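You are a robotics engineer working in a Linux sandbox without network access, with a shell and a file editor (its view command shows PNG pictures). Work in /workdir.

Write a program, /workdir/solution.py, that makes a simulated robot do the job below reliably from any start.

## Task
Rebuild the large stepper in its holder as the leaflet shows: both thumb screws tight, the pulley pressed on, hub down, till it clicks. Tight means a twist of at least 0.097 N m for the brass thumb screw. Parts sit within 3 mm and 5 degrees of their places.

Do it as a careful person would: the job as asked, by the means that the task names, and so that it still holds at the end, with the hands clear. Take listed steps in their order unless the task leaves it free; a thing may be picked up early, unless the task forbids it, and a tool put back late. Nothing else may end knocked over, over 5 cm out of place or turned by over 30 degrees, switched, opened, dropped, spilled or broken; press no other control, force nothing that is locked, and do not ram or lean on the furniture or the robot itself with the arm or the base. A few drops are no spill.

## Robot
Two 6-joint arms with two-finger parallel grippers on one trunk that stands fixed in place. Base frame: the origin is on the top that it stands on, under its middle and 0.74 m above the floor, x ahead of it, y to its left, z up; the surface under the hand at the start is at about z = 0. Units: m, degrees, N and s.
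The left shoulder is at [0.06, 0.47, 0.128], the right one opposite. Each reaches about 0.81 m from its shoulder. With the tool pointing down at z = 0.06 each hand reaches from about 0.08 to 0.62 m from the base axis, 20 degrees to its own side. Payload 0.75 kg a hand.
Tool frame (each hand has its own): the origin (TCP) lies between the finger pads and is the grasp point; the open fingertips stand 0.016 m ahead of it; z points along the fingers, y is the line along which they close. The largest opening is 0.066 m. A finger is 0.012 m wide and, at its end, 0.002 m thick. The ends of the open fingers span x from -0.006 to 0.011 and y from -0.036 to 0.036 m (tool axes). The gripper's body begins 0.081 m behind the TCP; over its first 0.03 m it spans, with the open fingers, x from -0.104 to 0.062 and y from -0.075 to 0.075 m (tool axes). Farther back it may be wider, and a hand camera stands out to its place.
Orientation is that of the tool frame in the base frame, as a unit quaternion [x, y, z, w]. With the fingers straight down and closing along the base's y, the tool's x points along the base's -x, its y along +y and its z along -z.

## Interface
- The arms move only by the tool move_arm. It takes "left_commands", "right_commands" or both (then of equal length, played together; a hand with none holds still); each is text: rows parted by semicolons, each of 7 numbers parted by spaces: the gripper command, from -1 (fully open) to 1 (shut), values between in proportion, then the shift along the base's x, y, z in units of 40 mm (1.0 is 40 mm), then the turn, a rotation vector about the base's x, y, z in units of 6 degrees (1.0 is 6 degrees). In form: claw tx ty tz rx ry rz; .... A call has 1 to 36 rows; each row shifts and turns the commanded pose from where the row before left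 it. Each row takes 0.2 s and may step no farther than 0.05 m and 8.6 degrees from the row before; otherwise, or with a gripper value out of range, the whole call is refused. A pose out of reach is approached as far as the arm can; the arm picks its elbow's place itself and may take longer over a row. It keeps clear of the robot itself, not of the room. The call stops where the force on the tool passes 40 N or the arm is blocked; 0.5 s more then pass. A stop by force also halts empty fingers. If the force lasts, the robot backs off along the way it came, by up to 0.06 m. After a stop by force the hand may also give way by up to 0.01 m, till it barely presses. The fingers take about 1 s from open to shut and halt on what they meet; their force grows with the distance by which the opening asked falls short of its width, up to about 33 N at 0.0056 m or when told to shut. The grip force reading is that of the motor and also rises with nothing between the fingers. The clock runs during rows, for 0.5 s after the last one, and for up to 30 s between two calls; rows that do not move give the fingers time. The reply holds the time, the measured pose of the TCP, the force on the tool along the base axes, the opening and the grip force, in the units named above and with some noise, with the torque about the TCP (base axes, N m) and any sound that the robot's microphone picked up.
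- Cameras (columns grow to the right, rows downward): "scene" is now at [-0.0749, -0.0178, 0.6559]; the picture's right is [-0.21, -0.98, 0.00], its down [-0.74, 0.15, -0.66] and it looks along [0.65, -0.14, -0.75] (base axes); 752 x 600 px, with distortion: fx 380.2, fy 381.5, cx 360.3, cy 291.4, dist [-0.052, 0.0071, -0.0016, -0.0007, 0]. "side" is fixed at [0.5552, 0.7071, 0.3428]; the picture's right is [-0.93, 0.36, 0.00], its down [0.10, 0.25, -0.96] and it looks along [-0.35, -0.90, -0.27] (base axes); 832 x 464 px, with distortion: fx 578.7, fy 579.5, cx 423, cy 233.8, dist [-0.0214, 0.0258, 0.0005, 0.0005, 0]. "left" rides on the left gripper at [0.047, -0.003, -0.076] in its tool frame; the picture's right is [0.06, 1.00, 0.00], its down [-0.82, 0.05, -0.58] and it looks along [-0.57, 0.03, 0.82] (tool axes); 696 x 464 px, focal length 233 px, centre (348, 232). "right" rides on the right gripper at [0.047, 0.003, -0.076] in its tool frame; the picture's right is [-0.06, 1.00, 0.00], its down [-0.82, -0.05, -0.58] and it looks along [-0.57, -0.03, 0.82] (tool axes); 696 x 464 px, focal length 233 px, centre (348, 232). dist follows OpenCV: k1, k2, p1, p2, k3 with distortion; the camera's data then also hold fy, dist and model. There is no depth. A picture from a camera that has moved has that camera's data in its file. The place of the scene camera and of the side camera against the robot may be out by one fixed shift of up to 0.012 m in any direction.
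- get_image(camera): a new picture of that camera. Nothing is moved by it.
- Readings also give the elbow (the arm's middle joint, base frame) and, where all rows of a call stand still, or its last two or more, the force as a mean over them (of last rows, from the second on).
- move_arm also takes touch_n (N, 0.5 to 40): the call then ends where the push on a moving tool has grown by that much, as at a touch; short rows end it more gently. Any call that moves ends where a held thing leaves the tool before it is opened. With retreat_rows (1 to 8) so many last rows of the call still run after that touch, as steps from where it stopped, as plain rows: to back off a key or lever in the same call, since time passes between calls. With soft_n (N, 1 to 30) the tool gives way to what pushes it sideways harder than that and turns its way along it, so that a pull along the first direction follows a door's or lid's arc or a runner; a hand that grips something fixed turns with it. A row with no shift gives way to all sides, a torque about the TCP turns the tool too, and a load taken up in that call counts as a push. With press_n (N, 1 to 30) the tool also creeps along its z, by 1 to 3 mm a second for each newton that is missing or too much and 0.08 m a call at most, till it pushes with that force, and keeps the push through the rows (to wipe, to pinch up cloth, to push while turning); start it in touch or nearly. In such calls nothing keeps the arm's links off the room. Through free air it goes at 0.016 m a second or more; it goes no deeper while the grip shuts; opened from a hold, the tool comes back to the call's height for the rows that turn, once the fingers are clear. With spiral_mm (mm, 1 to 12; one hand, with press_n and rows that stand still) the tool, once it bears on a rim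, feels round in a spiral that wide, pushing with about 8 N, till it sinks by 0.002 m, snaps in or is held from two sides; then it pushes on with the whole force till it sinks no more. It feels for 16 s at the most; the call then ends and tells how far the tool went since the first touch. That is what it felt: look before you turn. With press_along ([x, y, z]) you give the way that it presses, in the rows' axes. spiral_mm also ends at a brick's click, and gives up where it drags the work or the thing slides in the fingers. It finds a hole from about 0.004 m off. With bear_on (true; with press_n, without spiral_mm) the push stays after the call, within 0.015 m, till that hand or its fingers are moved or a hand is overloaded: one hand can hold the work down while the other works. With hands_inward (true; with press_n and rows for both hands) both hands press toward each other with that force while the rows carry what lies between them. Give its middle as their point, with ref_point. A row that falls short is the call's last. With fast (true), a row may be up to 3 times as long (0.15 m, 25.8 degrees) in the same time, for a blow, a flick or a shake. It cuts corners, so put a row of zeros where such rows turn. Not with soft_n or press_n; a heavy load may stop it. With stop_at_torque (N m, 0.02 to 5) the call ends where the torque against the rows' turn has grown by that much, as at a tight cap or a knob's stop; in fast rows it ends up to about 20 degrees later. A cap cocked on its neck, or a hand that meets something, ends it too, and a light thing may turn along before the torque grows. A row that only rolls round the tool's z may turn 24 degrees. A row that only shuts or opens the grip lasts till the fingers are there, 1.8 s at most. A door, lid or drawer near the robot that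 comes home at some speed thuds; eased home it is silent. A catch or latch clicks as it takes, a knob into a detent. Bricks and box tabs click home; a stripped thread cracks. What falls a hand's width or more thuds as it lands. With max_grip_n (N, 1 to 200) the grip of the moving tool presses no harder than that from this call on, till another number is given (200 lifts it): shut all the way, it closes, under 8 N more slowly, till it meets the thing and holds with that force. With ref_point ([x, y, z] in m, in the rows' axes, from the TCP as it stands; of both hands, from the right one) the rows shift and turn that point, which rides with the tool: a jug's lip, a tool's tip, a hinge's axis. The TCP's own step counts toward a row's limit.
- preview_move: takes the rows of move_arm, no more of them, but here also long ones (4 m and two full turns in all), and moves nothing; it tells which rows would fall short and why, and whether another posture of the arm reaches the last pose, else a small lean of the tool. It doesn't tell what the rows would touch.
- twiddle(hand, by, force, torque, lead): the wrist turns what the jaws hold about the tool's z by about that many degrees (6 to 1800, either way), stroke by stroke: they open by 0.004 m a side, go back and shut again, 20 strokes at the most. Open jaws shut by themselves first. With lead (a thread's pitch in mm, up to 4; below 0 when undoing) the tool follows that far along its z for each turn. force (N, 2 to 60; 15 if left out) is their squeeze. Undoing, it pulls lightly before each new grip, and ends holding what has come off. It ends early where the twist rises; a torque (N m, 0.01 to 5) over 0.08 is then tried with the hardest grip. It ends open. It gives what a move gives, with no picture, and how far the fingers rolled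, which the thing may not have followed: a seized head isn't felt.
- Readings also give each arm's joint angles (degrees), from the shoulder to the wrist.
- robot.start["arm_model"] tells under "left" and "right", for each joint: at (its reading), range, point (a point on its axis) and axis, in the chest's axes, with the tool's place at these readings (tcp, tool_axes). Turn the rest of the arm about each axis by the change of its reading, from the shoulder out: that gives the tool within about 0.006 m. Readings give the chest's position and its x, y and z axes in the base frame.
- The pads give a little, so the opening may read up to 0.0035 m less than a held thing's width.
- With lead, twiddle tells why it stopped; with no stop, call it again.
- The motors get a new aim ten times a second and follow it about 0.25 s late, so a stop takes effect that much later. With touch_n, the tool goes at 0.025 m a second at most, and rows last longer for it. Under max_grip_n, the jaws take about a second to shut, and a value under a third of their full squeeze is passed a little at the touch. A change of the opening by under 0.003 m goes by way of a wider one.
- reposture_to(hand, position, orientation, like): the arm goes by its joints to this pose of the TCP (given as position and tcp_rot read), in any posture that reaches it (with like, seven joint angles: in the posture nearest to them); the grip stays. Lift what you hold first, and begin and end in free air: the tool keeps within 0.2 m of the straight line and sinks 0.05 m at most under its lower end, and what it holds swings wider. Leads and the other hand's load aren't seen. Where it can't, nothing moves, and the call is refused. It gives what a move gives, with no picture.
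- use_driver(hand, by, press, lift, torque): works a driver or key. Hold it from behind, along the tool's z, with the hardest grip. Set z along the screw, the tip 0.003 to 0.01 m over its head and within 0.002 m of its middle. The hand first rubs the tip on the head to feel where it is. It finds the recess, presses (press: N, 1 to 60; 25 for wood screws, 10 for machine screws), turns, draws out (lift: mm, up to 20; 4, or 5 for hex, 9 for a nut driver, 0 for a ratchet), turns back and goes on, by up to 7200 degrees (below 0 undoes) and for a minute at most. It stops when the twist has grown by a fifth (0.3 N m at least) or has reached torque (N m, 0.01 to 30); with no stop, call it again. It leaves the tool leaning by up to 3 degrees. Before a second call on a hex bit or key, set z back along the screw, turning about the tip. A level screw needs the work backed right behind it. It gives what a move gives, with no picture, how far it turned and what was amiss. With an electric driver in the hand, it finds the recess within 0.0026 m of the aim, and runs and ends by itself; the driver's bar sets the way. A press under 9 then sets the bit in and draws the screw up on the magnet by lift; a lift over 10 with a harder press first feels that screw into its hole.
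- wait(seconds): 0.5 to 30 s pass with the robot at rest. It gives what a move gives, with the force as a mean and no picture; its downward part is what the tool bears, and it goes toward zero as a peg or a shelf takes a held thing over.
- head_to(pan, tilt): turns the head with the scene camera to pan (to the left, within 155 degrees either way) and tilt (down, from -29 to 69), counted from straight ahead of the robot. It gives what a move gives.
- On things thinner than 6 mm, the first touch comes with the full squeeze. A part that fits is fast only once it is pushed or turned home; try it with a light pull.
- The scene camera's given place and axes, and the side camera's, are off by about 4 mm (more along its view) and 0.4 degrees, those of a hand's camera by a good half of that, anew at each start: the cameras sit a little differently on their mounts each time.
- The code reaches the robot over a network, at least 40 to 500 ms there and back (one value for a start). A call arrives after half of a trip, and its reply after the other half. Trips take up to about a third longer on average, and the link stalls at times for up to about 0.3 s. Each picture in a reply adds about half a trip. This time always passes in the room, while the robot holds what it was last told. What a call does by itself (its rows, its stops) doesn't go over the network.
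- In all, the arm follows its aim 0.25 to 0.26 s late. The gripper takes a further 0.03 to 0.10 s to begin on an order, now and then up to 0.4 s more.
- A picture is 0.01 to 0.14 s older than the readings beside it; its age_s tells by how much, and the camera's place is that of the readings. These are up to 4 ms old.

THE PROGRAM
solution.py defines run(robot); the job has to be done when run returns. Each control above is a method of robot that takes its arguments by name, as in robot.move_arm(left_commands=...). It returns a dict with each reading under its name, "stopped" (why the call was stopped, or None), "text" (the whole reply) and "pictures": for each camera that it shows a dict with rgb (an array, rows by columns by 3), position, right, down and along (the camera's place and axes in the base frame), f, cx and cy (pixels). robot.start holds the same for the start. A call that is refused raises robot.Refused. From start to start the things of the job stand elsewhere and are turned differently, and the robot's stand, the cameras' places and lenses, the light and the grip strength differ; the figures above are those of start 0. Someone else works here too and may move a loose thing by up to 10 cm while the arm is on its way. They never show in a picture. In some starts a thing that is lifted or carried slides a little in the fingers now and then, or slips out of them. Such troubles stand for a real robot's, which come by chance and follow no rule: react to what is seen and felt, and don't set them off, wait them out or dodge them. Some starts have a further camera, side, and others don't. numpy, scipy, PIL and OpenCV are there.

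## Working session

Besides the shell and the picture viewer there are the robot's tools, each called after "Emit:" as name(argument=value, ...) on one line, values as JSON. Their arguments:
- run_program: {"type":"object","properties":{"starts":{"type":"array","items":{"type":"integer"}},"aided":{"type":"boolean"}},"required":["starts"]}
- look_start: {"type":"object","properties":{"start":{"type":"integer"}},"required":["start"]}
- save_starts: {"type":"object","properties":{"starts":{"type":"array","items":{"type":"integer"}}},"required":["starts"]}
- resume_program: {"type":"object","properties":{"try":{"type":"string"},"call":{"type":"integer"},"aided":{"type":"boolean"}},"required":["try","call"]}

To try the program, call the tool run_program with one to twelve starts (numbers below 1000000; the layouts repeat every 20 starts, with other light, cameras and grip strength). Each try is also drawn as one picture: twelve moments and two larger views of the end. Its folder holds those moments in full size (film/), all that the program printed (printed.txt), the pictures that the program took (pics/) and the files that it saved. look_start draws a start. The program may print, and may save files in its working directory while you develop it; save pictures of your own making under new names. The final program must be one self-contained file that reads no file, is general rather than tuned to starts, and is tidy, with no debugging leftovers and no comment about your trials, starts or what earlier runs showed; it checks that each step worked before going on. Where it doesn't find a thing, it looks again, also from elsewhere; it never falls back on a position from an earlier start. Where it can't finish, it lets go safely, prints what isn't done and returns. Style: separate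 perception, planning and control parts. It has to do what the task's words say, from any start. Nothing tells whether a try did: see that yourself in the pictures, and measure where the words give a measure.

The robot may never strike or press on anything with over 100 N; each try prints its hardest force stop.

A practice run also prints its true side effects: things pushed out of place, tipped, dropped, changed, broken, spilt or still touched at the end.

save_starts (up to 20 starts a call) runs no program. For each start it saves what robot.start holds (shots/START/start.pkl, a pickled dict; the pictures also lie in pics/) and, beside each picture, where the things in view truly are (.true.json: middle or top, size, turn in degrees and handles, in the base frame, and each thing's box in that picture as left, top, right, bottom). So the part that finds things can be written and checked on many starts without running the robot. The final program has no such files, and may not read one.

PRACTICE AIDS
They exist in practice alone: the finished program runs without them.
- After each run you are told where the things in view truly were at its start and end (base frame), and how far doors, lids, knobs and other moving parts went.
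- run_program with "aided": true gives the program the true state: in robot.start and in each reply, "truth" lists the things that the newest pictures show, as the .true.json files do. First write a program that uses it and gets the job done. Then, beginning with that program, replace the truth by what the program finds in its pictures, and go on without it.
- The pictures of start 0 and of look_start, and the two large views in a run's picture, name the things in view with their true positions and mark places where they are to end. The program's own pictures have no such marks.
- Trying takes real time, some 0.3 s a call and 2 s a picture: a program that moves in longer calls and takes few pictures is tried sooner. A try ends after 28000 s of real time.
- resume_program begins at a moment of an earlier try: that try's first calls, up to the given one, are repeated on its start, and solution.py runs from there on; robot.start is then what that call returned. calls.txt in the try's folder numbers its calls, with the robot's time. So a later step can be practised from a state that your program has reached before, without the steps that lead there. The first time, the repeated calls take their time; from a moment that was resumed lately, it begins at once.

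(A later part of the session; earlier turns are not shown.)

```bash
cd /workdir && wc -l src/*.py dev/*.py && cat src/a_geometry.py src/b_shapes.py
```

```text
   97 src/a_geometry.py
  228 src/b_shapes.py
   48 src/c_kinematics.py
  205 src/d_edges.py
  157 src/e_belief.py
  112 src/f_eyes.py
  172 src/g_planning.py
  129 src/h_control.py
  172 src/j_job.py
   45 dev/base.py
   11 dev/err.py
   37 dev/err2.py
   16 dev/fing.py
   37 dev/fing2.py
   41 dev/fing3.py
   45 dev/fit3.py
   71 dev/hooks.py
   23 dev/kin.py
   27 dev/lagfit.py
   38 dev/lib.py
   12 dev/mont.py
   21 dev/ov0.py
   17 dev/plantest.py
   17 dev/ramp.py
   18 dev/ramp2.py
   90 dev/shapefit.py
    5 dev/show.py
    9 dev/tau.py
   13 dev/truth_survey.py
 1913 total
import itertools
from dataclasses import dataclass, field

import cv2
import numpy as np
from scipy.spatial import ConvexHull, cKDTree
from scipy.spatial.transform import Rotation

# =============================================================================
# Geometry. A pose is a 4x4 matrix; a twist is (shift in m, turn in rad).
# =============================================================================
MM = 1e-3
DEG = np.pi / 180
X, Y, Z = np.eye(3)


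def pose(at=(0, 0, 0), axes=None):
    T = np.eye(4)
    T[:3, 3] = at
    if axes is not None:
        T[:3, :3] = axes
    return T


def turn(vector):
    """The pose that turns about the origin by a rotation vector."""
    return pose(axes=cv2.Rodrigues(np.asarray(vector, float))[0])


def inverse(T):
    return pose(-T[:3, :3].T @ T[:3, 3], T[:3, :3].T)


def carry(T, points):
    return np.asarray(points) @ T[:3, :3].T + T[:3, 3]


def rotation_vector(R):
    return Rotation.from_matrix(R[:3, :3]).as_rotvec()


def from_twist(twist):
    return pose(twist[:3]) @ turn(twist[3:])


def to_twist(T):
    return np.r_[T[:3, 3], rotation_vector(T)]


def cross_matrix(v):
    return np.array([[0, -v[2], v[1]], [v[2], 0, -v[0]], [-v[1], v[0], 0]])


def adjoint(T):
    """Maps a twist given in the frame T to the same twist in T's parent frame."""
    R = T[:3, :3]
    return np.block([[R, cross_matrix(T[:3, 3]) @ R], [np.zeros((3, 3)), R]])


def spread(shift_mm, turn_deg):
    """Covariance of a twist, from standard deviations (one number or three each)."""
    return np.diag(np.r_[np.ones(3) * shift_mm * MM, np.ones(3) * turn_deg * DEG] ** 2)


def unit(v):
    return np.asarray(v) / max(np.linalg.norm(v), 1e-12)


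def angle_between(a, b):
    return np.arccos(np.clip(unit(a) @ unit(b), -1, 1))


def swing(a, b):
    """The shortest turn that takes direction a to direction b."""
    return turn(unit(np.cross(a, b)) * angle_between(a, b))


def yaw_of(T):
    return np.arctan2(T[1, 0] - T[0, 1], T[0, 0] + T[1, 1])


def tilt_of(T):
    return angle_between(T[:3, 2], Z)


def wrap(angle, period=2 * np.pi):
    return (angle + period / 2) % period - period / 2


def standing(x, y, z, yaw=0.0):
    return pose((x, y, z)) @ turn(Z * yaw)


def blend(A, B, share):
    """The pose that share of the straight way from A to B."""
    spin = turn(rotation_vector(B @ inverse(A)) * share)
    return pose(A[:3, 3] + share * (B[:3, 3] - A[:3, 3]), (spin @ A)[:3, :3])


# =============================================================================
# Shapes of the things. Sizes are written in mm; z is a part's axis, from its foot.
# =============================================================================
def circle(radius, centre=(0, 0), count=40):
    """An outline: points, counter-clockwise, and their outward normals."""
    a = (np.arange(count) + 0.5) * 2 * np.pi / count
    normals = np.c_[np.cos(a), np.sin(a)]
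    return normals * radius + centre, normals


def rectangle(width, depth, corner=0.0, centre=(0, 0), count=14):
    points, normals = [], []
    half = np.array([width, depth]) / 2 - corner
    for side in range(4):
        normal = np.round([np.cos(side * np.pi / 2), np.sin(side * np.pi / 2)])
        along = np.array([-normal[1], normal[0]])
        for s in (np.arange(count) + 0.5) * 2 / count - 1:
            points.append((normal + along * s) * half + normal * corner)
            normals.append(normal)
        for a in np.array([15, 45, 75] if corner else []) * DEG:
            outward = normal * np.cos(a) + along * np.sin(a)
            points.append((normal + along) * half + outward * corner)
            normals.append(outward)
    return np.array(points) + centre, np.array(normals)


@dataclass
class Edges:
    """Points on the edges that a camera should see, in a shape's frame."""
    points: np.ndarray
    tangents: np.ndarray
    outward: np.ndarray     # for the rim of a dark hole the way out of it, else zero
    weights: np.ndarray
    curve: np.ndarray       # which edge each point belongs to

    def __getitem__(self, keep):
        return Edges(*(values[keep] for values in vars(self).values()))


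class Shape:
    """A rigid thing made of convex bodies, with the edges that show in pictures."""

    def __init__(self):
        self.curves, self.walls, self.blocks, self.skin = [], [], [], []

    def line(self, start, end, count=12, weight=1.0):
        start, end = np.array(start) * MM, np.array(end) * MM
        points = start + np.outer((np.arange(count) + 0.5) / count, end - start)
        self.curves.append((points, np.tile(unit(end - start), (count, 1)), 0 * points, np.full(count, weight)))

    def rim(self, outline, z, weight=1.0, dark=False):
        points, normals = outline
        zero = np.zeros(len(points))
        self.curves.append((np.c_[points, zero + z] * MM, np.c_[-normals[:, 1], normals[:, 0], zero],
                            np.c_[normals, zero] * dark, zero + weight))

    def solid(self, corners, faces=None):
        """A convex body that hides what is behind it."""
        corners = np.array(corners) * MM
        faces = ConvexHull(corners).equations[:, :3] if faces is None else faces
        faces = np.unique(np.round(faces, 3), axis=0)
        self.blocks.append(np.c_[faces, (corners @ faces.T).max(axis=0)])
        self.skin.append(corners)

    def block(self, outline, low, high):
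        points, normals = outline
        self.solid(np.vstack([np.c_[points, np.full(len(points), z)] for z in (low, high)]),
                   np.vstack([np.c_[normals, np.zeros(len(normals))], Z, -Z]))

    def prism(self, outline, low, high, top=1.0, foot=1.0, wall=1.0):
        """A block with its upper rim, lower rim and sides as edges of the given weights."""
        self.block(outline, low, high)
        for z, weight in ((high, top), (low, foot)):
            if weight:
                self.rim(outline, z, weight)
        if wall:
            count = int(np.clip((high - low) / 2, 3, 16))
            heights = low + (high - low) * (np.arange(count) + 0.5) / count
            self.walls.append((outline[0] * MM, outline[1], heights * MM, wall))

    def edges(self, eye):
        """All edges as seen from the point eye, the outlines of round sides included."""
        curves = list(self.curves)
        for points, normals, heights, weight in self.walls:
            facing = ((eye[:2] - points) * normals).sum(axis=1)
            following = np.roll(facing, -1)
            for side in (facing > 0) & (following <= 0), (facing <= 0) & (following > 0):
                i = int(np.argmax(side))
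                share = facing[i] / (facing[i] - following[i]) if side[i] else 0.0
                foot = points[i] + share * (points[(i + 1) % len(points)] - points[i])
                line = np.c_[np.tile(foot, (len(heights), 1)), heights]
                curves.append((line, np.tile(Z, (len(heights), 1)), 0 * line, np.full(len(heights), weight * side[i])))
        numbers = np.repeat(np.arange(len(curves)), [len(c[0]) for c in curves])
        return Edges(*(np.concatenate(column) for column in zip(*curves)), numbers)

    def hides(self, points, eye, margin):
        """Which points lie behind the shape, grown by margin, as seen from eye."""
        hidden = np.zeros(len(points), bool)
        for planes in self.blocks:
            near = planes[:, :3] @ eye - planes[:, 3] - margin
            far = points @ planes[:, :3].T - planes[:, 3] - margin
            crossing = near / np.where(np.abs(near - far) < 1e-12, 1e-12, near - far)
            enter = np.where(near > 0, np.where(far < 0, crossing, 2.0), 0.0).max(axis=1)
            leave = np.where((near <= 0) & (far > 0), crossing, 1.0).min(axis=1)
            hidden |= enter < leave
        return hidden


MOTOR_WIDTH = 56.4
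SCREW_HOLES = ((21.55, 21.55), (-21.55, -21.55))
FINGERTIP = 16.7    # ahead of the TCP
FULL_OPENING = 66 * MM


def holder_shape():
    shape = Shape()
    plate, top, outer, inner, chamfer, gap = 12, 17, 36.2, 29.3, 30.3, 11.1
    shape.prism(rectangle(130, 110, 5, count=22), 0, plate, foot=0.5, wall=0)
    wall, middle, stub = outer - inner, (outer + inner) / 2, (outer + gap) / 2
    for width, depth, centre in ((wall, 2 * outer, (middle, 0)), (wall, 2 * outer, (-middle, 0)),
                                 (2 * outer, wall, (0, middle)), (outer - gap, wall, (stub, -middle)),
                                 (outer - gap, wall, (-stub, -middle))):
        shape.block(rectangle(width, depth, centre=centre, count=2), plate, top)
    for half, z, weight in ((outer, top, 1), (outer, plate, 1), (inner, plate, 1), (chamfer, top, 0.5)):
        corners = [(gap, -half), (half, -half), (half, half), (-half, half), (-half, -half), (-gap, -half)]
        for a, b, count in zip(corners, corners[1:], (6, 18, 18, 18, 6)):
            shape.line((*a, z), (*b, z), count, weight)
    for x, z in itertools.product((gap, -gap), (plate, top)):
        shape.line((x, -inner, z), (x, -outer, z), 2, 0.5)
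    return shape


def housing_shape(low, high):
    """The square body that both caps and the stator have, with its two screw holes."""
    shape = Shape()
    shape.prism(rectangle(MOTOR_WIDTH, MOTOR_WIDTH, 5.3), low, high, foot=0.6)
    for hole in SCREW_HOLES:
        shape.rim(circle(2.8, hole, 16), high, 2, dark=True)
    return shape


def rear_cap_shape():
    shape = housing_shape(0, 15.2)
    for radius, z, weight in ((24.5, 15.2, 0.5), (21, 18.1, 0.5), (13.3, 15.2, 1)):
        shape.rim(circle(radius), z, weight)
    shape.prism(rectangle(18.2, 7, centre=(0, -MOTOR_WIDTH / 2 - 3.5), count=5), 3.6, 9.4, top=2, foot=0.5, wall=0)
    return shape


def stator_shape():
    shape = housing_shape(0, 39.7)
    shape.rim(circle(25), 39.7)
    return shape


def front_cap_shape():
    shape = housing_shape(2.5, 18.25)
    shape.prism(circle(19), 18.25, 20, top=0.7, foot=0, wall=0)
    shape.rim(circle(5.5, count=20), 20, dark=True)
    return shape


def rotor_shape():
    shape = Shape()
    for radius, low, high in ((12.6, 0, 8), (16, 13.5, 44.2), (12.6, 49.5, 57.2), (5.1, 57.2, 67.6), (3.17, 67.6, 85)):
        shape.prism(circle(radius, count=32 if radius > 6 else 12), low, high)
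    return shape


def pulley_shape():
    shape = Shape()
    shape.prism(circle(11), 0, 9)
    shape.prism(circle(9.6), 9, 18, top=0, foot=0, wall=0.3)
    shape.prism(circle(11), 18, 19, foot=0, wall=0)
    shape.rim(circle(3.4, count=20), 19, dark=True)
    return shape


def screw_shape():
    shape = Shape()
    shape.prism(circle(2.45, count=12), 0, 34, top=0, foot=0.5)
    shape.prism(circle(2.45, count=12), 34, 65, top=0, foot=0)
    shape.prism(circle(7.4, count=24), 65, 79)
    return shape


def finger_section(opening, side, back):
    """The corners (mm, tool frame) of a finger's cross-section, that far back from its tip."""
    across = opening / MM / 2 + np.array([0.101 * back - 0.12, 0.473 * back + 1.38])
    return np.array([(x, side * y, FINGERTIP - back) for x in (-1.77 - 0.362 * back, 8.15 + 0.19 * back) for y in across])


def fingers_shape(opening):
    shape = Shape()
    for side in (1, -1):
        far_inner, far_outer, near_inner, near_outer = np.moveaxis(
            [finger_section(opening, side, back) for back in (0, 3, 30, 55, 75)], 1, 0)
        shape.line(far_inner[0], near_inner[0] - X, 8, 2)
        shape.line(far_inner[1], far_inner[3], 30)
        shape.line(near_outer[1], near_outer[2], 24)
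        shape.solid(np.vstack([finger_section(opening, side, back) for back in (0, 62)]))
        root = finger_section(opening, side, 75)
        shape.solid([(x, y, z) for x in (-30, 33) for y in root[:2, 1] for z in (-47, -80)])
    return shape


@dataclass(frozen=True, eq=False)
class Kind:
    """What is known of a sort of part beforehand. Lengths in mm."""
    name: str
    shape: Shape
    height: float
    symmetry: int           # how many times it looks the same in one turn; 0 for a round part
    seat: float = 0.0       # how high its foot lies in the finished motor, over the holder's foot
    gates: tuple = ()       # the heights over its seat at which it has to enter something
    width: float = 0.0      # across which the fingers take it
    grip: tuple = ()        # the lowest and highest point of the side that the fingers take


HOLDER = Kind("holder", holder_shape(), 17, 1)
REAR_CAP = Kind("rear end cap", rear_cap_shape(), 18.1, 1, 12, (5,), MOTOR_WIDTH, (7, 15))
STATOR = Kind("stator", stator_shape(), 39.7, 2, 27.2, (3.1,), MOTOR_WIDTH, (22, 39))
ROTOR = Kind("rotor", rotor_shape(), 85, 0, 18, (49, 35.5, 9.2), 10.2, (59.5, 67.5))
FRONT_CAP = Kind("front end cap", front_cap_shape(), 20, 2, 64.4, (38, 11, 2.5), MOTOR_WIDTH, (7, 18))
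SCREW = Kind("thumb screw", screw_shape(), 79, 0, 17.7, (65, 49.3, 9.5), 14.8, (68, 79))
PULLEY = Kind("pulley", pulley_shape(), 19, 0, 85.6, (17.4,), 22, (4, 19))
```

```bash
cd /workdir && cat src/c_kinematics.py src/d_edges.py src/e_belief.py
```

```text
# =============================================================================
# Kinematics. Joints: base, shoulder, elbow, forearm roll, wrist pitch, wrist roll.
# =============================================================================
class Linkage:
    """One arm's links, taken from the robot's own model. Both arms count their turns alike."""

    def __init__(self, model, chest):
        points = np.array(model["point"])
        self.shoulder = points[1] + chest
        upper, fore = points[3] - points[1], points[5] - points[3]
        self.upper, self.fore = np.linalg.norm(upper), np.linalg.norm(fore)
        self.hand = np.linalg.norm(np.array(model["tcp"]) - points[5])
        outward = unit(fore * [1, 1, 0])
        self.crank = np.arctan2(upper @ outward, upper[2]) - model["at"][1] * DEG
        self.limits = np.array(model["range"])[[0, 1, 3, 4, 5, 6]] * DEG

    def frames(self, q):
        """The tool's pose, each joint's axis and a point on each."""
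        base = turn(Z * q[0])[:3, :3]
        lean = q[1] + self.crank
        elbow = self.shoulder + base @ np.array([np.sin(lean), 0, np.cos(lean)]) * self.upper
        fore = base @ (turn(Y * (q[1] + q[2])) @ turn(Z * q[3]))[:3, :3]
        wrist = elbow + fore[:, 2] * self.fore
        tool = fore @ (turn(Y * q[4]) @ turn(Z * q[5]))[:3, :3]
        axes = np.array([Z, base[:, 1], base[:, 1], fore[:, 2], fore[:, 1], tool[:, 2]])
        points = np.array([self.shoulder, self.shoulder, elbow, wrist, wrist, wrist])
        return pose(wrist + tool[:, 2] * self.hand, tool), axes, points

    def forward(self, q):
        return self.frames(q)[0]

    def jacobian(self, q):
        """The tool's twist, in its own frame, for a turn of each joint."""
        T, axes, points = self.frames(q)
        return np.hstack([np.cross(axes, T[:3, 3] - points) @ T[:3, :3], axes @ T[:3, :3]]).T

    def solve(self, T):
        """Joint angles for a pose with the elbow up and the wrist bent down. Out of reach: the arm stretched."""
        x, y, z = T[:3, 3] - T[:3, 2] * self.hand - self.shoulder
        heading, out = np.arctan2(y, x), np.hypot(x, y)
        cosine = (out ** 2 + z ** 2 - self.upper ** 2 - self.fore ** 2) / (2 * self.upper * self.fore)
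        bend = np.arccos(np.clip(cosine, -1, 1))
        lean = np.arctan2(out, z) - np.arctan2(self.fore * np.sin(bend), self.upper + self.fore * np.cos(bend))
        W = (turn(Z * heading) @ turn(Y * (lean + bend)))[:3, :3].T @ T[:3, :3]
        return np.array([heading, lean - self.crank, bend + self.crank, np.arctan2(W[1, 2], W[0, 2]),
                         np.arccos(np.clip(W[2, 2], -1, 1)), np.arctan2(W[2, 1], -W[2, 0])])


# =============================================================================
# Perception, part 1: fitting a shape's edges to a picture
# =============================================================================
class View:
    """A picture as a pinhole camera would take it. `place` is the camera's pose as given."""

    def __init__(self, picture):
        rgb = np.asarray(picture["rgb"])
        self.focal = float(picture["f"])
        self.centre = np.array([picture["cx"], picture["cy"]], float) - 0.5
        if picture.get("dist") is not None:
            rgb = self._undistorted(rgb, picture)
        axes = np.array([picture["right"], picture["down"], picture["along"]]).T
        self.place = pose(picture["position"], Rotation.from_matrix(axes).as_matrix())
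        self.rgb = rgb.astype(np.float32)
        grey = self.rgb.mean(axis=2)
        red, green, blue = np.moveaxis(self.rgb, 2, 0)
        colour = [cv2.GaussianBlur(c, (0, 0), 0.9) for c in ((red - blue) * 0.9, (green - (red + blue) / 2) * 0.9)]
        self.tones = np.dstack([cv2.GaussianBlur(grey, (0, 0), 0.6), *colour])
        grain = np.median(np.abs(cv2.Sobel(self.tones[..., 0], cv2.CV_32F, 1, 0) / 8))
        self.faint = 1.2 + 2.0 * grain      # the slope of an edge that counts for half
        self.size = np.array(grey.shape[::-1])

    def _undistorted(self, rgb, picture):
        given = np.array([[self.focal, 0, self.centre[0]], [0, picture.get("fy", self.focal), self.centre[1]], [0, 0, 1]])
        wanted = given.copy()
        wanted[1, 1] = self.focal
        maps = cv2.initUndistortRectifyMap(given, np.array(picture["dist"], float), None, wanted,
                                           rgb.shape[1::-1], cv2.CV_32FC1)
        return cv2.remap(rgb, *maps, cv2.INTER_CUBIC, borderMode=cv2.BORDER_REPLICATE)

    def project(self, points):
        """Pixels of points given in the camera's frame."""
        points = np.asarray(points)
        return points[..., :2] / np.maximum(points[..., 2:], 1e-3) * self.focal + self.centre

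    def ray(self, pixel):
        return unit(np.r_[(np.asarray(pixel) - self.centre) / self.focal, 1])

    def holds(self, pixels, border=3):
        return ((pixels > border) & (pixels < self.size - 1 - border)).all(axis=-1)

    def sample(self, image, pixels):
        pixels = pixels.astype(np.float32)
        return cv2.remap(image, pixels[..., 0], pixels[..., 1], cv2.INTER_LINEAR, borderMode=cv2.BORDER_REPLICATE)


@dataclass
class Trace:
    """The visible edges of a shape, drawn into a picture."""
    edges: Edges
    pixels: np.ndarray
    normals: np.ndarray     # across the edge, in the picture
    motion: np.ndarray      # pixels moved per twist of the shape, N x 2 x 6
    weights: np.ndarray
    dark: np.ndarray        # true where the picture must get brighter along the normal
    index: np.ndarray


def trace(view, shape, T, screens=()):
    """Draws a shape with pose T in the camera's frame; screens are (shape, pose, margin) that may hide it."""
    eye = inverse(T)[:3, 3]
    edges = shape.edges(eye)
    points = carry(T, edges.points)
    keep = (edges.weights > 0) & (points[:, 2] > 0.02) & view.holds(view.project(points))
    keep[keep] = ~shape.hides(edges.points[keep], eye, -0.25 * MM)
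    for screen, place, margin in screens:
        back = inverse(place)
        keep[keep] = ~screen.hides(carry(back, points[keep]), back[:3, 3], margin)
    edges, points = edges[keep], points[keep]
    lens = np.zeros((len(points), 2, 3))
    lens[:, 0, 0] = lens[:, 1, 1] = 1
    lens[:, :, 2] = -points[:, :2] / points[:, 2:]
    lens = lens * (view.focal / points[:, 2, None, None]) @ T[:3, :3]
    along = np.einsum("nij,nj->ni", lens, edges.tangents)
    stretch = np.linalg.norm(along, axis=1) + 1e-9
    normals = np.c_[along[:, 1], -along[:, 0]] / stretch[:, None]
    side = (np.einsum("nij,nj->ni", lens, edges.outward) * normals).sum(axis=1)
    normals[side < 0] *= -1
    motion = np.concatenate([lens, np.cross(edges.points[:, None], lens)], axis=2)
    pixels = view.project(points)
    weights = edges.weights * np.clip(2.5 * stretch * points[:, 2] / view.focal, 0, 1)
    return Trace(edges, pixels, normals, motion, weights * distinctness(pixels, normals, edges.curve),
                 side != 0, np.flatnonzero(keep))


def distinctness(pixels, normals, curve):
    """Lowers the weight of points that crowd each other or lie next to another, parallel edge."""
    result = np.ones(len(pixels))
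    if len(pixels) < 2:
        return result
    i, j = cKDTree(pixels).query_pairs(6.0, output_type="ndarray").T
    gap = pixels[j] - pixels[i]
    rival = ((curve[i] != curve[j]) & (np.abs((normals[i] * normals[j]).sum(axis=1)) > 0.9)
             & (np.abs((gap * normals[i]).sum(axis=1)) < 2.2))
    result[np.r_[i[rival], j[rival]]] = 0.25
    crowd = np.clip(1 - np.linalg.norm(gap, axis=1) / 3, 0, 1) * (curve[i] == curve[j])
    return result / (1 + np.bincount(np.r_[i, j], np.r_[crowd, crowd], len(pixels)))


def edge_candidates(view, drawn, reach, count=4):
    """The strongest steps of tone across each edge point: their offsets (px) and how sure each is."""
    offsets = np.arange(-reach - 1.0, reach + 1.01, 0.5)
    across = drawn.pixels[:, None] + offsets[None, :, None] * drawn.normals[:, None]
    sideways = drawn.normals[:, None, ::-1] * [1, -1]
    profile = sum(view.sample(view.tones, across + s * sideways) for s in (-1.0, 0.0, 1.0)) / 3
    slope = profile[:, 2:] - profile[:, :-2]
    strength = np.linalg.norm(slope, axis=2)
    strength[drawn.dark] = np.maximum(slope[drawn.dark, :, 0], 0)
    before, here, after = strength[:, :-2], strength[:, 1:-1], strength[:, 2:]
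    peak = (here > before) & (here >= after)
    found = offsets[2:-2] + 0.25 * (after - before) / np.maximum(2 * here - before - after, 1e-6) * peak
    sure = peak * here ** 2 / (here ** 2 + view.faint ** 2)
    sure *= np.sqrt(here / np.maximum(here.max(axis=1, keepdims=True), 1e-6))
    best = np.argsort(-sure, axis=1)[:, :count]
    return np.take_along_axis(found, best, 1), np.take_along_axis(sure, best, 1)


@dataclass
class Fit:
    """A shape's pose in the camera's frame, and how well the picture bears it out."""
    T: np.ndarray
    covariance: np.ndarray      # of a twist in the shape's frame, the prior included
    information: np.ndarray     # the picture's part alone
    support: float              # the share of the visible edges that the picture shows
    visible: float              # the weight of the visible edges
    surprise: float             # distance from the prior, in standard deviations
    pull: np.ndarray = field(default=None, repr=False)      # information times the picture's own offset from T


EDGE_NOISE = 0.8    # px; more than the scatter, since neighbouring points err alike


def fit_edges(view, shape, prior, covariance, start=None, screens=(), reaches=(8, 4, 2.5)):
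    """Refines a pose, from start, against the picture and a Gaussian prior."""
    T = prior if start is None else start
    stiffness = np.linalg.inv(covariance)
    information, pull, support, visible = np.zeros((6, 6)), np.zeros(6), 0.0, 0.0
    for reach in reaches:
        drawn = trace(view, shape, T, screens)
        if len(drawn.pixels) < 6:
            support = visible = 0.0
            break
        found, sure = edge_candidates(view, drawn, reach)
        J = np.einsum("ni,nij->nj", drawn.normals, drawn.motion)
        towards_prior = to_twist(inverse(T) @ prior)
        step = np.zeros(6)
        for width in np.geomspace(reach / 2, reach / 5, 7):
            closeness = sure * np.exp(-0.5 * ((found - (J @ step)[:, None]) / width) ** 2)
            share = closeness / (closeness.sum(axis=1, keepdims=True) + 0.25)
            weights = drawn.weights[:, None] * share / max(EDGE_NOISE, width) ** 2
            information = J.T @ (J * weights.sum(axis=1)[:, None])
            pull = J.T @ (weights * found).sum(axis=1)
            step = np.linalg.solve(information + stiffness, pull + stiffness @ towards_prior)
        T = T @ from_twist(step)
        pull = pull - information @ step
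        miss = found - (J @ step)[:, None]
        visible = drawn.weights.sum()
        support = drawn.weights @ (np.sqrt(sure) * np.exp(-0.5 * (miss / 0.7) ** 2)).max(axis=1) / visible
    offset = to_twist(inverse(prior) @ T)
    return Fit(T, np.linalg.inv(information + stiffness), information, support, visible,
               np.sqrt(offset @ stiffness @ offset), pull)


def slope_maps(view):
    """How sure an edge is at each pixel, for eight directions of its normal: any edge, and dark to bright."""
    if not hasattr(view, "slopes"):
        gx, gy = (cv2.Sobel(view.tones, cv2.CV_32F, *order) / 8 for order in ((1, 0), (0, 1)))
        xx, xy, yy = ((a * b).sum(axis=2) for a, b in ((gx, gx), (gx, gy), (gy, gy)))
        scale = xx + yy + np.float32(2 * view.faint) ** 2
        plain, rising = [], []
        for a in np.arange(8) * np.pi / 8:
            c, s = np.float32(np.cos(a)), np.float32(np.sin(a))
            power = c * c * xx + 2 * c * s * xy + s * s * yy
            plain.append(cv2.GaussianBlur((2 * power - xx - yy) / scale, (0, 0), 0.8))
            rising.append(cv2.GaussianBlur((c * gx[..., 0] + s * gy[..., 0]) / np.sqrt(scale), (0, 0), 0.8))
        view.slopes = np.stack(plain + rising)
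    return view.slopes


def search_shifts(view, shape, T, reach, screens=(), step_px=2.0):
    """Slides a shape across the line of sight by up to reach (m). Gives the best score and pose."""
    drawn = trace(view, shape, T, screens)
    if drawn.weights.sum() < 6:
        return 0.0, T
    chosen = np.flatnonzero(drawn.weights > 0.1)
    chosen = chosen[::len(chosen) // 160 + 1]
    sight = unit(T[:3, :3].T @ T[:3, 3])
    first = unit(np.cross(sight, Y if abs(sight[1]) < 0.9 else X))
    basis = np.array([first, np.cross(sight, first)])
    step = step_px * T[2, 3] / view.focal
    ticks = np.arange(-int(reach / step), int(reach / step) + 1) * step
    grid = np.stack(np.meshgrid(ticks, ticks), axis=-1).reshape(-1, 2)
    shifts = grid[np.linalg.norm(grid, axis=1) <= reach + 1e-9] @ basis
    spots = drawn.pixels[chosen, :, None] + drawn.motion[chosen, :, :3] @ shifts.T
    u, v = (np.clip(spots[:, k] + 0.5, 0, view.size[k] - 1).astype(np.int32) for k in (0, 1))
    direction = np.round(np.arctan2(*drawn.normals[chosen].T[::-1]) / (np.pi / 8)).astype(int) % 16
    dark = drawn.dark[chosen]
    values = slope_maps(view)[(direction % 8 + 8 * dark)[:, None], v, u]
    weights = drawn.weights[chosen]
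    scores = (weights * np.where(dark & (direction >= 8), -1, 1)) @ values / weights.sum()
    best = int(np.argmax(scores))
    return float(scores[best]), T @ pose(shifts[best])


# =============================================================================
# Perception, part 2: one Kalman filter for the arms' errors, the cameras and the things
# =============================================================================
@dataclass
class Estimate:
    """A pose, and its twist for each error of the filter's state."""
    T: np.ndarray
    J: np.ndarray

    def __matmul__(self, other):
        if isinstance(other, Estimate):
            return Estimate(self.T @ other.T, adjoint(inverse(other.T)) @ self.J + other.J)
        return Estimate(self.T @ other, adjoint(inverse(other)) @ self.J)

    def inverse(self):
        return Estimate(inverse(self.T), -adjoint(self.T) @ self.J)


class Belief:
    """Named states, each a pose or six joint offsets, with their joint covariance."""
    SIZE = 6 * 20

    def __init__(self):
        self.values, self.slots = {}, {}
        self.P = np.zeros((self.SIZE, self.SIZE))

    def put(self, key, value, noise):
        """Sets a state. Given an Estimate, its error stays tied to the others."""
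        slot = self.slots.setdefault(key, slice(6 * len(self.slots), 6 * len(self.slots) + 6))
        tied = isinstance(value, Estimate)
        change = np.eye(self.SIZE)
        change[slot] = value.J if tied else 0
        self.P = change @ self.P @ change.T
        self.P[slot, slot] += noise
        self.values[key] = value.T if tied else value

    def get(self, key):
        return Estimate(self.values[key], np.eye(self.SIZE)[self.slots[key]])

    def exact(self, T):
        return Estimate(T, np.zeros((6, self.SIZE)))

    def loosen(self, key, noise):
        self.P[self.slots[key], self.slots[key]] += noise

    def covariance(self, estimate):
        return estimate.J @ self.P @ estimate.J.T

    def update(self, estimate, T, information, floor=np.zeros((6, 6)), pull=np.zeros(6)):
        """Takes in that the estimate was measured as T; floor is an error that the measurement can't get under."""
        soften = np.linalg.inv(np.eye(6) + information @ floor)
        pull = soften @ (information @ to_twist(inverse(estimate.T) @ T) + pull)
        information = soften @ information
        gain = self.P @ estimate.J.T @ np.linalg.inv(np.eye(6) + information @ self.covariance(estimate))
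        step = gain @ pull
        self.P = self.P - gain @ information @ estimate.J @ self.P
        self.P = (self.P + self.P.T) / 2
        for key, slot in self.slots.items():
            value = self.values[key]
            self.values[key] = value + step[slot] if value.ndim == 1 else value @ from_twist(step[slot])


class Thing:
    """A part and where it is believed to be: on the table (no parent), in a hand or in the holder."""

    def __init__(self, belief, kind):
        self.belief, self.kind = belief, kind
        self.parent = None
        self.identified = False     # a hand's camera has seen it closely, and which way round it stands

    @property
    def found(self):
        return self in self.belief.values

    @property
    def T(self):
        return self.estimate().T

    def estimate(self):
        own = self.belief.get(self)
        return own if self.parent is None else self.parent.estimate() @ own

    def set_loose(self, T, noise):
        self.parent, self.identified = None, False
        self.belief.put(self, T, noise)

    def attach(self, parent, noise):
        """From now on it moves with the parent."""
        estimate = self.estimate()
        self.belief.put(self, estimate if parent is None else parent.estimate().inverse() @ estimate, noise)
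        self.parent = parent

    def loosen(self, noise, about=None):
        """Allows that it has moved; the noise is given about its own frame or about another pose."""
        shift = np.eye(6) if about is None else adjoint(inverse(self.T) @ about)
        self.belief.loosen(self, shift @ noise @ shift.T)

    def relabel(self, T):
        """Moves its frame, as when it turns out to stand another way round."""
        self.belief.put(self, self.belief.get(self) @ T, 0.0)


class Hand:
    """Where a hand and its camera truly are, for the joint angles that are read."""
    DRIFT = spread(0.9, 0.35)       # what the offsets don't explain
    DRIFT_SPAN = 30 * DEG           # the joints' travel over which that error is forgotten

    def __init__(self, belief, name, start):
        self.belief, self.name = belief, name
        self.linkage = Linkage(start["arm_model"][name], np.array(start["chest position"]))
        self.angles = self.linkage.solve(read_pose(start, name))
        self.opening = start[name + "_opening"]
        self.given_mount = inverse(read_pose(start, name)) @ View(start["pictures"][name]).place
        belief.put((name, "offsets"), np.zeros(6), np.diag(np.array([1.5, 1.0, 1.0, 3.0, 1.5, 3.0]) * DEG) ** 2)
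        belief.put((name, "base"), np.eye(4), spread(3, 0.2))
        belief.put((name, "tip"), np.eye(4), spread(1, 0.3))
        belief.put((name, "drift"), np.eye(4), self.DRIFT)
        belief.put((name, "mount"), self.given_mount, spread(2, 0.2))

    def state(self, what):
        return self.belief.get((self.name, what))

    @property
    def T(self):
        return self.estimate().T

    def estimate(self):
        offsets = self.state("offsets")
        angles = self.angles + offsets.T
        links = Estimate(self.linkage.forward(angles), self.linkage.jacobian(angles) @ offsets.J)
        return self.state("base") @ links @ self.state("tip") @ self.state("drift")

    def camera(self):
        return self.estimate() @ self.state("mount")

    def angles_for(self, T):
        """The joint angles that will be read when the tool truly is at T."""
        base, tip, drift, offsets = (self.belief.values[self.name, what] for what in ("base", "tip", "drift", "offsets"))
        return self.linkage.solve(inverse(base) @ T @ inverse(tip @ drift)) - offsets

    def pose_for(self, angles):
        base, tip, drift, offsets = (self.belief.values[self.name, what] for what in ("base", "tip", "drift", "offsets"))
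        return base @ self.linkage.forward(angles + offsets) @ tip @ drift

    def note_reading(self, T):
        angles = self.linkage.solve(T)
        kept = np.exp(-np.linalg.norm(angles - self.angles) / self.DRIFT_SPAN)
        drift = self.state("drift")
        self.belief.put((self.name, "drift"), Estimate(blend(np.eye(4), drift.T, kept), drift.J * kept),
                        self.DRIFT * (1 - kept ** 2) + spread(0.1, 0.04))
        self.angles = angles


def read_pose(reply, name):
    return pose(reply[name + "_position"], Rotation.from_quat(reply[name + "_tcp_rot"]).as_matrix())
```

```bash
cd /workdir && cat src/f_eyes.py src/g_planning.py
```

```text
# =============================================================================
# Perception, part 3: following the things with the hands' cameras
# =============================================================================
FIT_FLOOR = spread(0.15, 0.15)      # no fit is trusted more than this


def merit(fit):
    return fit.support * min(1.0, fit.visible / 20) - 0.004 * fit.surprise ** 2


def locate(view, shape, prior, covariance, screens, leans=(np.zeros(3),)):
    """The best fit of a shape anywhere that the prior allows."""
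    corners = np.vstack(shape.skin)
    size = np.linalg.norm(corners, axis=1).max()
    across = np.eye(3) - np.outer(*[unit(prior[:3, :3].T @ prior[:3, 3])] * 2)
    reach = 3 * np.sqrt(np.linalg.eigvalsh(across @ covariance[:3, :3] @ across)[-1])
    spin = 2.5 * np.sqrt(covariance[5, 5])
    pixel = np.linalg.norm(prior[:3, 3]) / view.focal
    if reach + spin * size < 4 * pixel:
        return fit_edges(view, shape, prior, covariance, screens=screens, reaches=(5, 3, 2.5))
    step = 5 * pixel / size
    yaws = np.arange(-int(spin / step), int(spin / step) + 1) * step
    found = [search_shifts(view, shape, prior @ turn(lean) @ turn(Z * yaw), reach, screens)
             for yaw in yaws for lean in leans]
    starts = [prior] + [T for _, T in sorted(found, key=lambda entry: -entry[0])[:2 + len(leans) // 4]]
    return max((fit_edges(view, shape, prior, covariance, start, screens) for start in starts), key=merit)


class Eyes:
    """Takes pictures with the hands' cameras and brings the belief up to date."""
    CONVINCING = 0.55

    def __init__(self, robot, belief, things):
        self.robot, self.belief, self.things = robot, belief, things

    def picture(self, hand):
        view = View(self.robot.get_image(camera=hand.name)["pictures"][hand.name])
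        hand.note_reading(view.place @ inverse(hand.given_mount))
        return view

    def calibrate_mount(self, view, hand):
        """Finds how the camera sits on the hand from where the fingers show."""
        seen = hand.state("mount").inverse()
        fit = fit_edges(view, fingers_shape(hand.opening), seen.T, self.belief.covariance(seen), reaches=(14, 8, 4, 2.5))
        if fit.support > 0.75:
            self.belief.update(seen, fit.T, fit.information, spread(0.1, 0.05), fit.pull)
        return fit.support > 0.75

    def screens(self, hand, thing):
        """What may hide a thing: the fingers and the things next to it."""
        to_camera = inverse(hand.camera().T)
        near = [other for other in self.things if other is not thing and other.found
                and np.linalg.norm(other.T[:3, 3] - thing.T[:3, 3]) < 0.12]
        return [(fingers_shape(hand.opening), to_camera @ hand.T, 0.8 * MM)] + [
            (other.kind.shape, to_camera @ other.T, 0.0 if other.parent or other.kind is HOLDER else 1 * MM)
            for other in near]

    def fit(self, view, hand, thing, doubt=0.0, relabel=np.eye(4), **options):
        seen = hand.camera().inverse() @ thing.estimate() @ relabel
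        return locate(view, thing.kind.shape, seen.T, self.belief.covariance(seen) + FIT_FLOOR + doubt,
                      self.screens(hand, thing), **options)

    def accept(self, hand, thing, fit):
        if merit(fit) < self.CONVINCING:
            return False
        self.belief.update(hand.camera().inverse() @ thing.estimate(), fit.T, fit.information, FIT_FLOOR, fit.pull)
        return True

    def measure(self, view, hand, thing):
        """Finds a thing where it should be; failing that, a little way off."""
        fit = self.fit(view, hand, thing)
        if merit(fit) < 0.7 and fit.visible > 15:
            doubt = spread(4, 4)
            wider = self.fit(view, hand, thing, doubt)
            if merit(wider) > max(merit(fit) + 0.12, self.CONVINCING + 0.05):
                thing.loosen(doubt)
                fit = wider
        return self.accept(hand, thing, fit)

    def look(self, hand, things):
        """One picture. Gives those of the things that it shows."""
        view = self.picture(hand)
        return [thing for thing in things if self.measure(view, hand, thing)]

    def identify(self, hand, thing):
        """The first close look: which way round does the thing stand, and does it lean?"""
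        view = self.picture(hand)
        symmetry = thing.kind.symmetry
        labels = [turn(Z * quarter * np.pi / 2) for quarter in range(4 // symmetry if symmetry else 1)]
        ring = [12 * DEG * np.array([np.cos(a), np.sin(a), 0]) for a in np.arange(8) * np.pi / 4]
        for leans in [np.zeros(3)], ring:
            fits = [self.fit(view, hand, thing, relabel=label, leans=leans) for label in labels]
            order = np.argsort([-merit(fit) for fit in fits])
            if merit(fits[order[0]]) > 0.7 or not symmetry:
                break
        best = fits[order[0]]
        if merit(best) < self.CONVINCING:
            return False
        thing.relabel(labels[order[0]])
        self.accept(hand, thing, best)
        thing.identified = len(fits) == 1 or merit(best) > merit(fits[order[1]]) + 0.02
        return True

    def assume_level(self, thing):
        """If a thing seems to stand level, on the table or on a board, it does."""
        T = thing.T
        sigma = np.sqrt(np.diag(self.belief.covariance(thing.estimate())))
        if tilt_of(T) < 2 * DEG + 2 * sigma[3:5].max() < 7 * DEG:
            level = standing(*T[:3, 3], yaw_of(T))
            self.belief.update(thing.estimate(), level, np.diag([0, 0, 0, 1, 1, 0]) / (0.25 * DEG) ** 2)


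# =============================================================================
# Planning: which hand takes a part and how, and the ways between
# =============================================================================
TRAVEL_HEIGHT = 0.128       # above the upright screws and the finished motor
PAD_MIDDLE = 3.0            # mm; along the tool's x


def tool_pose(heading, tilt):
    """The fingers point down, or by tilt towards the heading; the camera is then on the under side."""
    return turn(Z * heading) @ turn(Y * (np.pi - tilt))


def raised(T, height):
    return pose(Z * height) @ T


def grip_pose(kind, heading, tilt):
    """The tool's pose, in a part's frame, for taking it."""
    T = tool_pose(heading, tilt)
    low, high = kind.grip
    corners = finger_section(0, 1, 0)
    tip = np.array([PAD_MIDDLE, 0, FINGERTIP])
    sag = carry(T, tip)[2] - carry(T, corners)[:, 2].min()
    touch = tip - Z * min(3.0, (high - low) / 3)
    return pose((Z * (low + sag - carry(T, tip)[2]) - carry(T, touch) * [1, 1, 0]) * MM) @ T


def gripper_points(opening):
    """Points all over the fingers and over the front of the gripper's body, in the tool's frame."""
    fingers = np.vstack([finger_section(opening, side, back) for side in (1, -1) for back in (0, 6, 14, 24, 36, 50, 64)])
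    across = np.linspace(-75, 75, 11)
    body = [(x, y, -81) for x in np.linspace(-104, 62, 12) for y in across]
    sides = [(x, y, z) for x in (-104, 62) for y in across for z in (-96, -111)]
    return fingers * MM, np.array(body + sides) * MM


class Obstacles:
    """The table's things as outlines with heights, and the leaflet as a slope."""

    def __init__(self, things, leaflet):
        self.leaflet, self.columns = leaflet, []
        for thing in things:
            T = thing.T
            doubt = 0.0 if thing.identified else 4 * MM
            for corners in thing.kind.shape.skin:
                corners = carry(T, corners)
                self.columns.append((ConvexHull(corners[:, :2]).equations, corners[:, 2].max(), doubt))

    def clearance(self, points):
        gaps = [np.maximum((points[:, :2] @ sides[:, :2].T + sides[:, 2]).max(axis=1) - doubt, points[:, 2] - top).min()
                for sides, top, doubt in self.columns]
        return min(gaps + [points[:, 2].min() + 10 * MM, self.leaflet.clearance(points)])


@dataclass
class Leaflet:
    """The leaflet leans back from its foot, which runs across in front of the robot."""
    foot: np.ndarray        # a point on that line, seen from above
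    back: np.ndarray        # the level direction in which it leans
    LEAN = 36 * DEG

    def clearance(self, points):
        behind = (points[:, :2] - self.foot) @ self.back
        return (points[:, 2] * np.sin(self.LEAN) - behind * np.cos(self.LEAN)).min()


def strain(hand, T):
    """How near a pose brings the arm to its limits: 0 is easy, infinite is out of the question."""
    _, shoulder, elbow, forearm, pitch, roll = hand.angles_for(T) / DEG
    bend = elbow - hand.linkage.crank / DEG
    margins = np.array([(bend - 14) / 26, (shoulder + 24) / 10, (67 - shoulder) / 6, (80 - abs(forearm)) / 35,
                        (pitch - 15) / 20, (121 - pitch) / 8, (166 - abs(roll)) / 20])
    return np.inf if margins.min() < 0 else float((np.clip(1 - margins, 0, 1) ** 2).sum() * 3)


def crowding(obstacles, T, points):
    """The same for how near the gripper comes to other things."""
    fingers, body = (obstacles.clearance(carry(T, group)) / MM for group in points)
    if fingers < 0.5 or body < 5:
        return np.inf
    return 2 * np.clip(1 - fingers / 8, 0, 1) ** 2 + 3 * np.clip(1 - body / 25, 0, 1) ** 2


def pose_cost(hand, T, rise, obstacles, points):
    """The cost of coming down to a tool pose from rise above it."""
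    cost = max(strain(hand, T), strain(hand, raised(T, rise)))
    return cost if cost == np.inf else cost + crowding(obstacles, T, points)


def hover_height(kind):
    """How far above its grip a part is looked at, and lifted to."""
    return (kind.height - kind.grip[0] + 35) * MM


def approach_opening(kind):
    return min(FULL_OPENING, (kind.width + 20) * MM)


def release_opening(kind):
    return min(FULL_OPENING, (kind.width + 9) * MM)


@dataclass
class Plan:
    hand: Hand
    grip: np.ndarray        # the tool's pose in the part's frame
    yaw: float              # of the part on its seat
    cost: float


def grip_headings(kind):
    if kind is REAR_CAP:
        return np.array([90, 270]) * DEG        # the fingers keep off the plug
    return np.arange(0, 360, 90 if kind.symmetry else 15) * DEG


def plan_transfer(hands, thing, seat, obstacles, tilts=(-15, 0, 10, 20, 30, 38, 45)):
    """The easiest way to take a thing and set it on a seat, or None."""
    kind = thing.kind
    opened, parted = gripper_points(approach_opening(kind)), gripper_points(release_opening(kind))
    yaws = np.arange(0, 360, 360 // kind.symmetry if kind.symmetry else 15) * DEG
    rise = (kind.gates[0] + 12) * MM
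    plans = []
    for hand, tilt in itertools.product(hands, np.array(tilts) * DEG):
        effort = 2 * tilt ** 2 + (0.5 if tilt < 0 else 0)
        setting = {}
        for heading in grip_headings(kind):
            grip = grip_pose(kind, heading, tilt)
            taking = pose_cost(hand, thing.T @ grip, hover_height(kind), obstacles, opened)
            for yaw in yaws if taking < np.inf else ():
                key = round((heading + yaw) / DEG) % 360
                if key not in setting:
                    setting[key] = pose_cost(hand, seat @ turn(Z * yaw) @ grip, rise, obstacles, parted)
                rolls = [abs(hand.angles_for(T @ grip)[5]) for T in (thing.T, seat @ turn(Z * yaw))] if setting[key] < np.inf else [0]
                plans.append(Plan(hand, grip, yaw, effort + taking + setting[key] + 0.05 * sum(rolls)))
    return min((plan for plan in plans if plan.cost < np.inf), key=lambda plan: plan.cost, default=None)


def plan_viewpoint(hand, point, distance, obstacles, swings=range(-90, 91, 30)):
    """An easy tool pose with the point that far ahead of the fingers, and its cost."""
    points = gripper_points(FULL_OPENING)
    bearing = np.arctan2(*(point - hand.linkage.shoulder)[1::-1])
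    options = []
    for swung, tilt in itertools.product(np.array(swings) * DEG, np.array([0, 12, 24, 36, 46]) * DEG):
        T = pose(point) @ tool_pose(bearing + swung, tilt) @ pose((-0.02, 0, -distance))
        options.append((pose_cost(hand, T, 0.0, obstacles, points) + tilt ** 2 + 0.1 * swung ** 2, T))
    return min(options, key=lambda option: option[0])[::-1]


def within_reach(linkage, T):
    """The pose, drawn level towards the shoulder if the arm would be stretched."""
    wrist = T[:3, 3] - T[:3, 2] * linkage.hand - linkage.shoulder
    farthest = np.sqrt(max((0.98 * (linkage.upper + linkage.fore)) ** 2 - wrist[2] ** 2, 0.01))
    level = wrist * [1, 1, 0]
    return pose(-unit(level) * max(0.0, np.linalg.norm(level) - farthest)) @ T


def plan_route(hand, goal, load):
    """Tool poses from here to the goal: up, across above everything and down. load is points in the tool's frame."""
    start, linkage = hand.T, hand.linkage
    points = np.vstack([*gripper_points(hand.opening), *load])
    first, last = hand.angles, hand.angles_for(goal)
    wrists = [T[:3, 3] - T[:3, 2] * linkage.hand for T in (start, goal)]
    count = int(max(np.abs(last - first).max() / (10 * DEG), np.linalg.norm(wrists[1] - wrists[0]) / 0.04)) + 2
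    route = []
    for share in np.linspace(0, 1, count):
        T = hand.pose_for(first + share * (last - first))
        T[:3, 3] = wrists[0] + share * (wrists[1] - wrists[0]) + T[:3, 2] * linkage.hand
        route.append(within_reach(linkage, raised(T, max(0.0, TRAVEL_HEIGHT - carry(T, points)[:, 2].min()))))
    return route + [goal]
```

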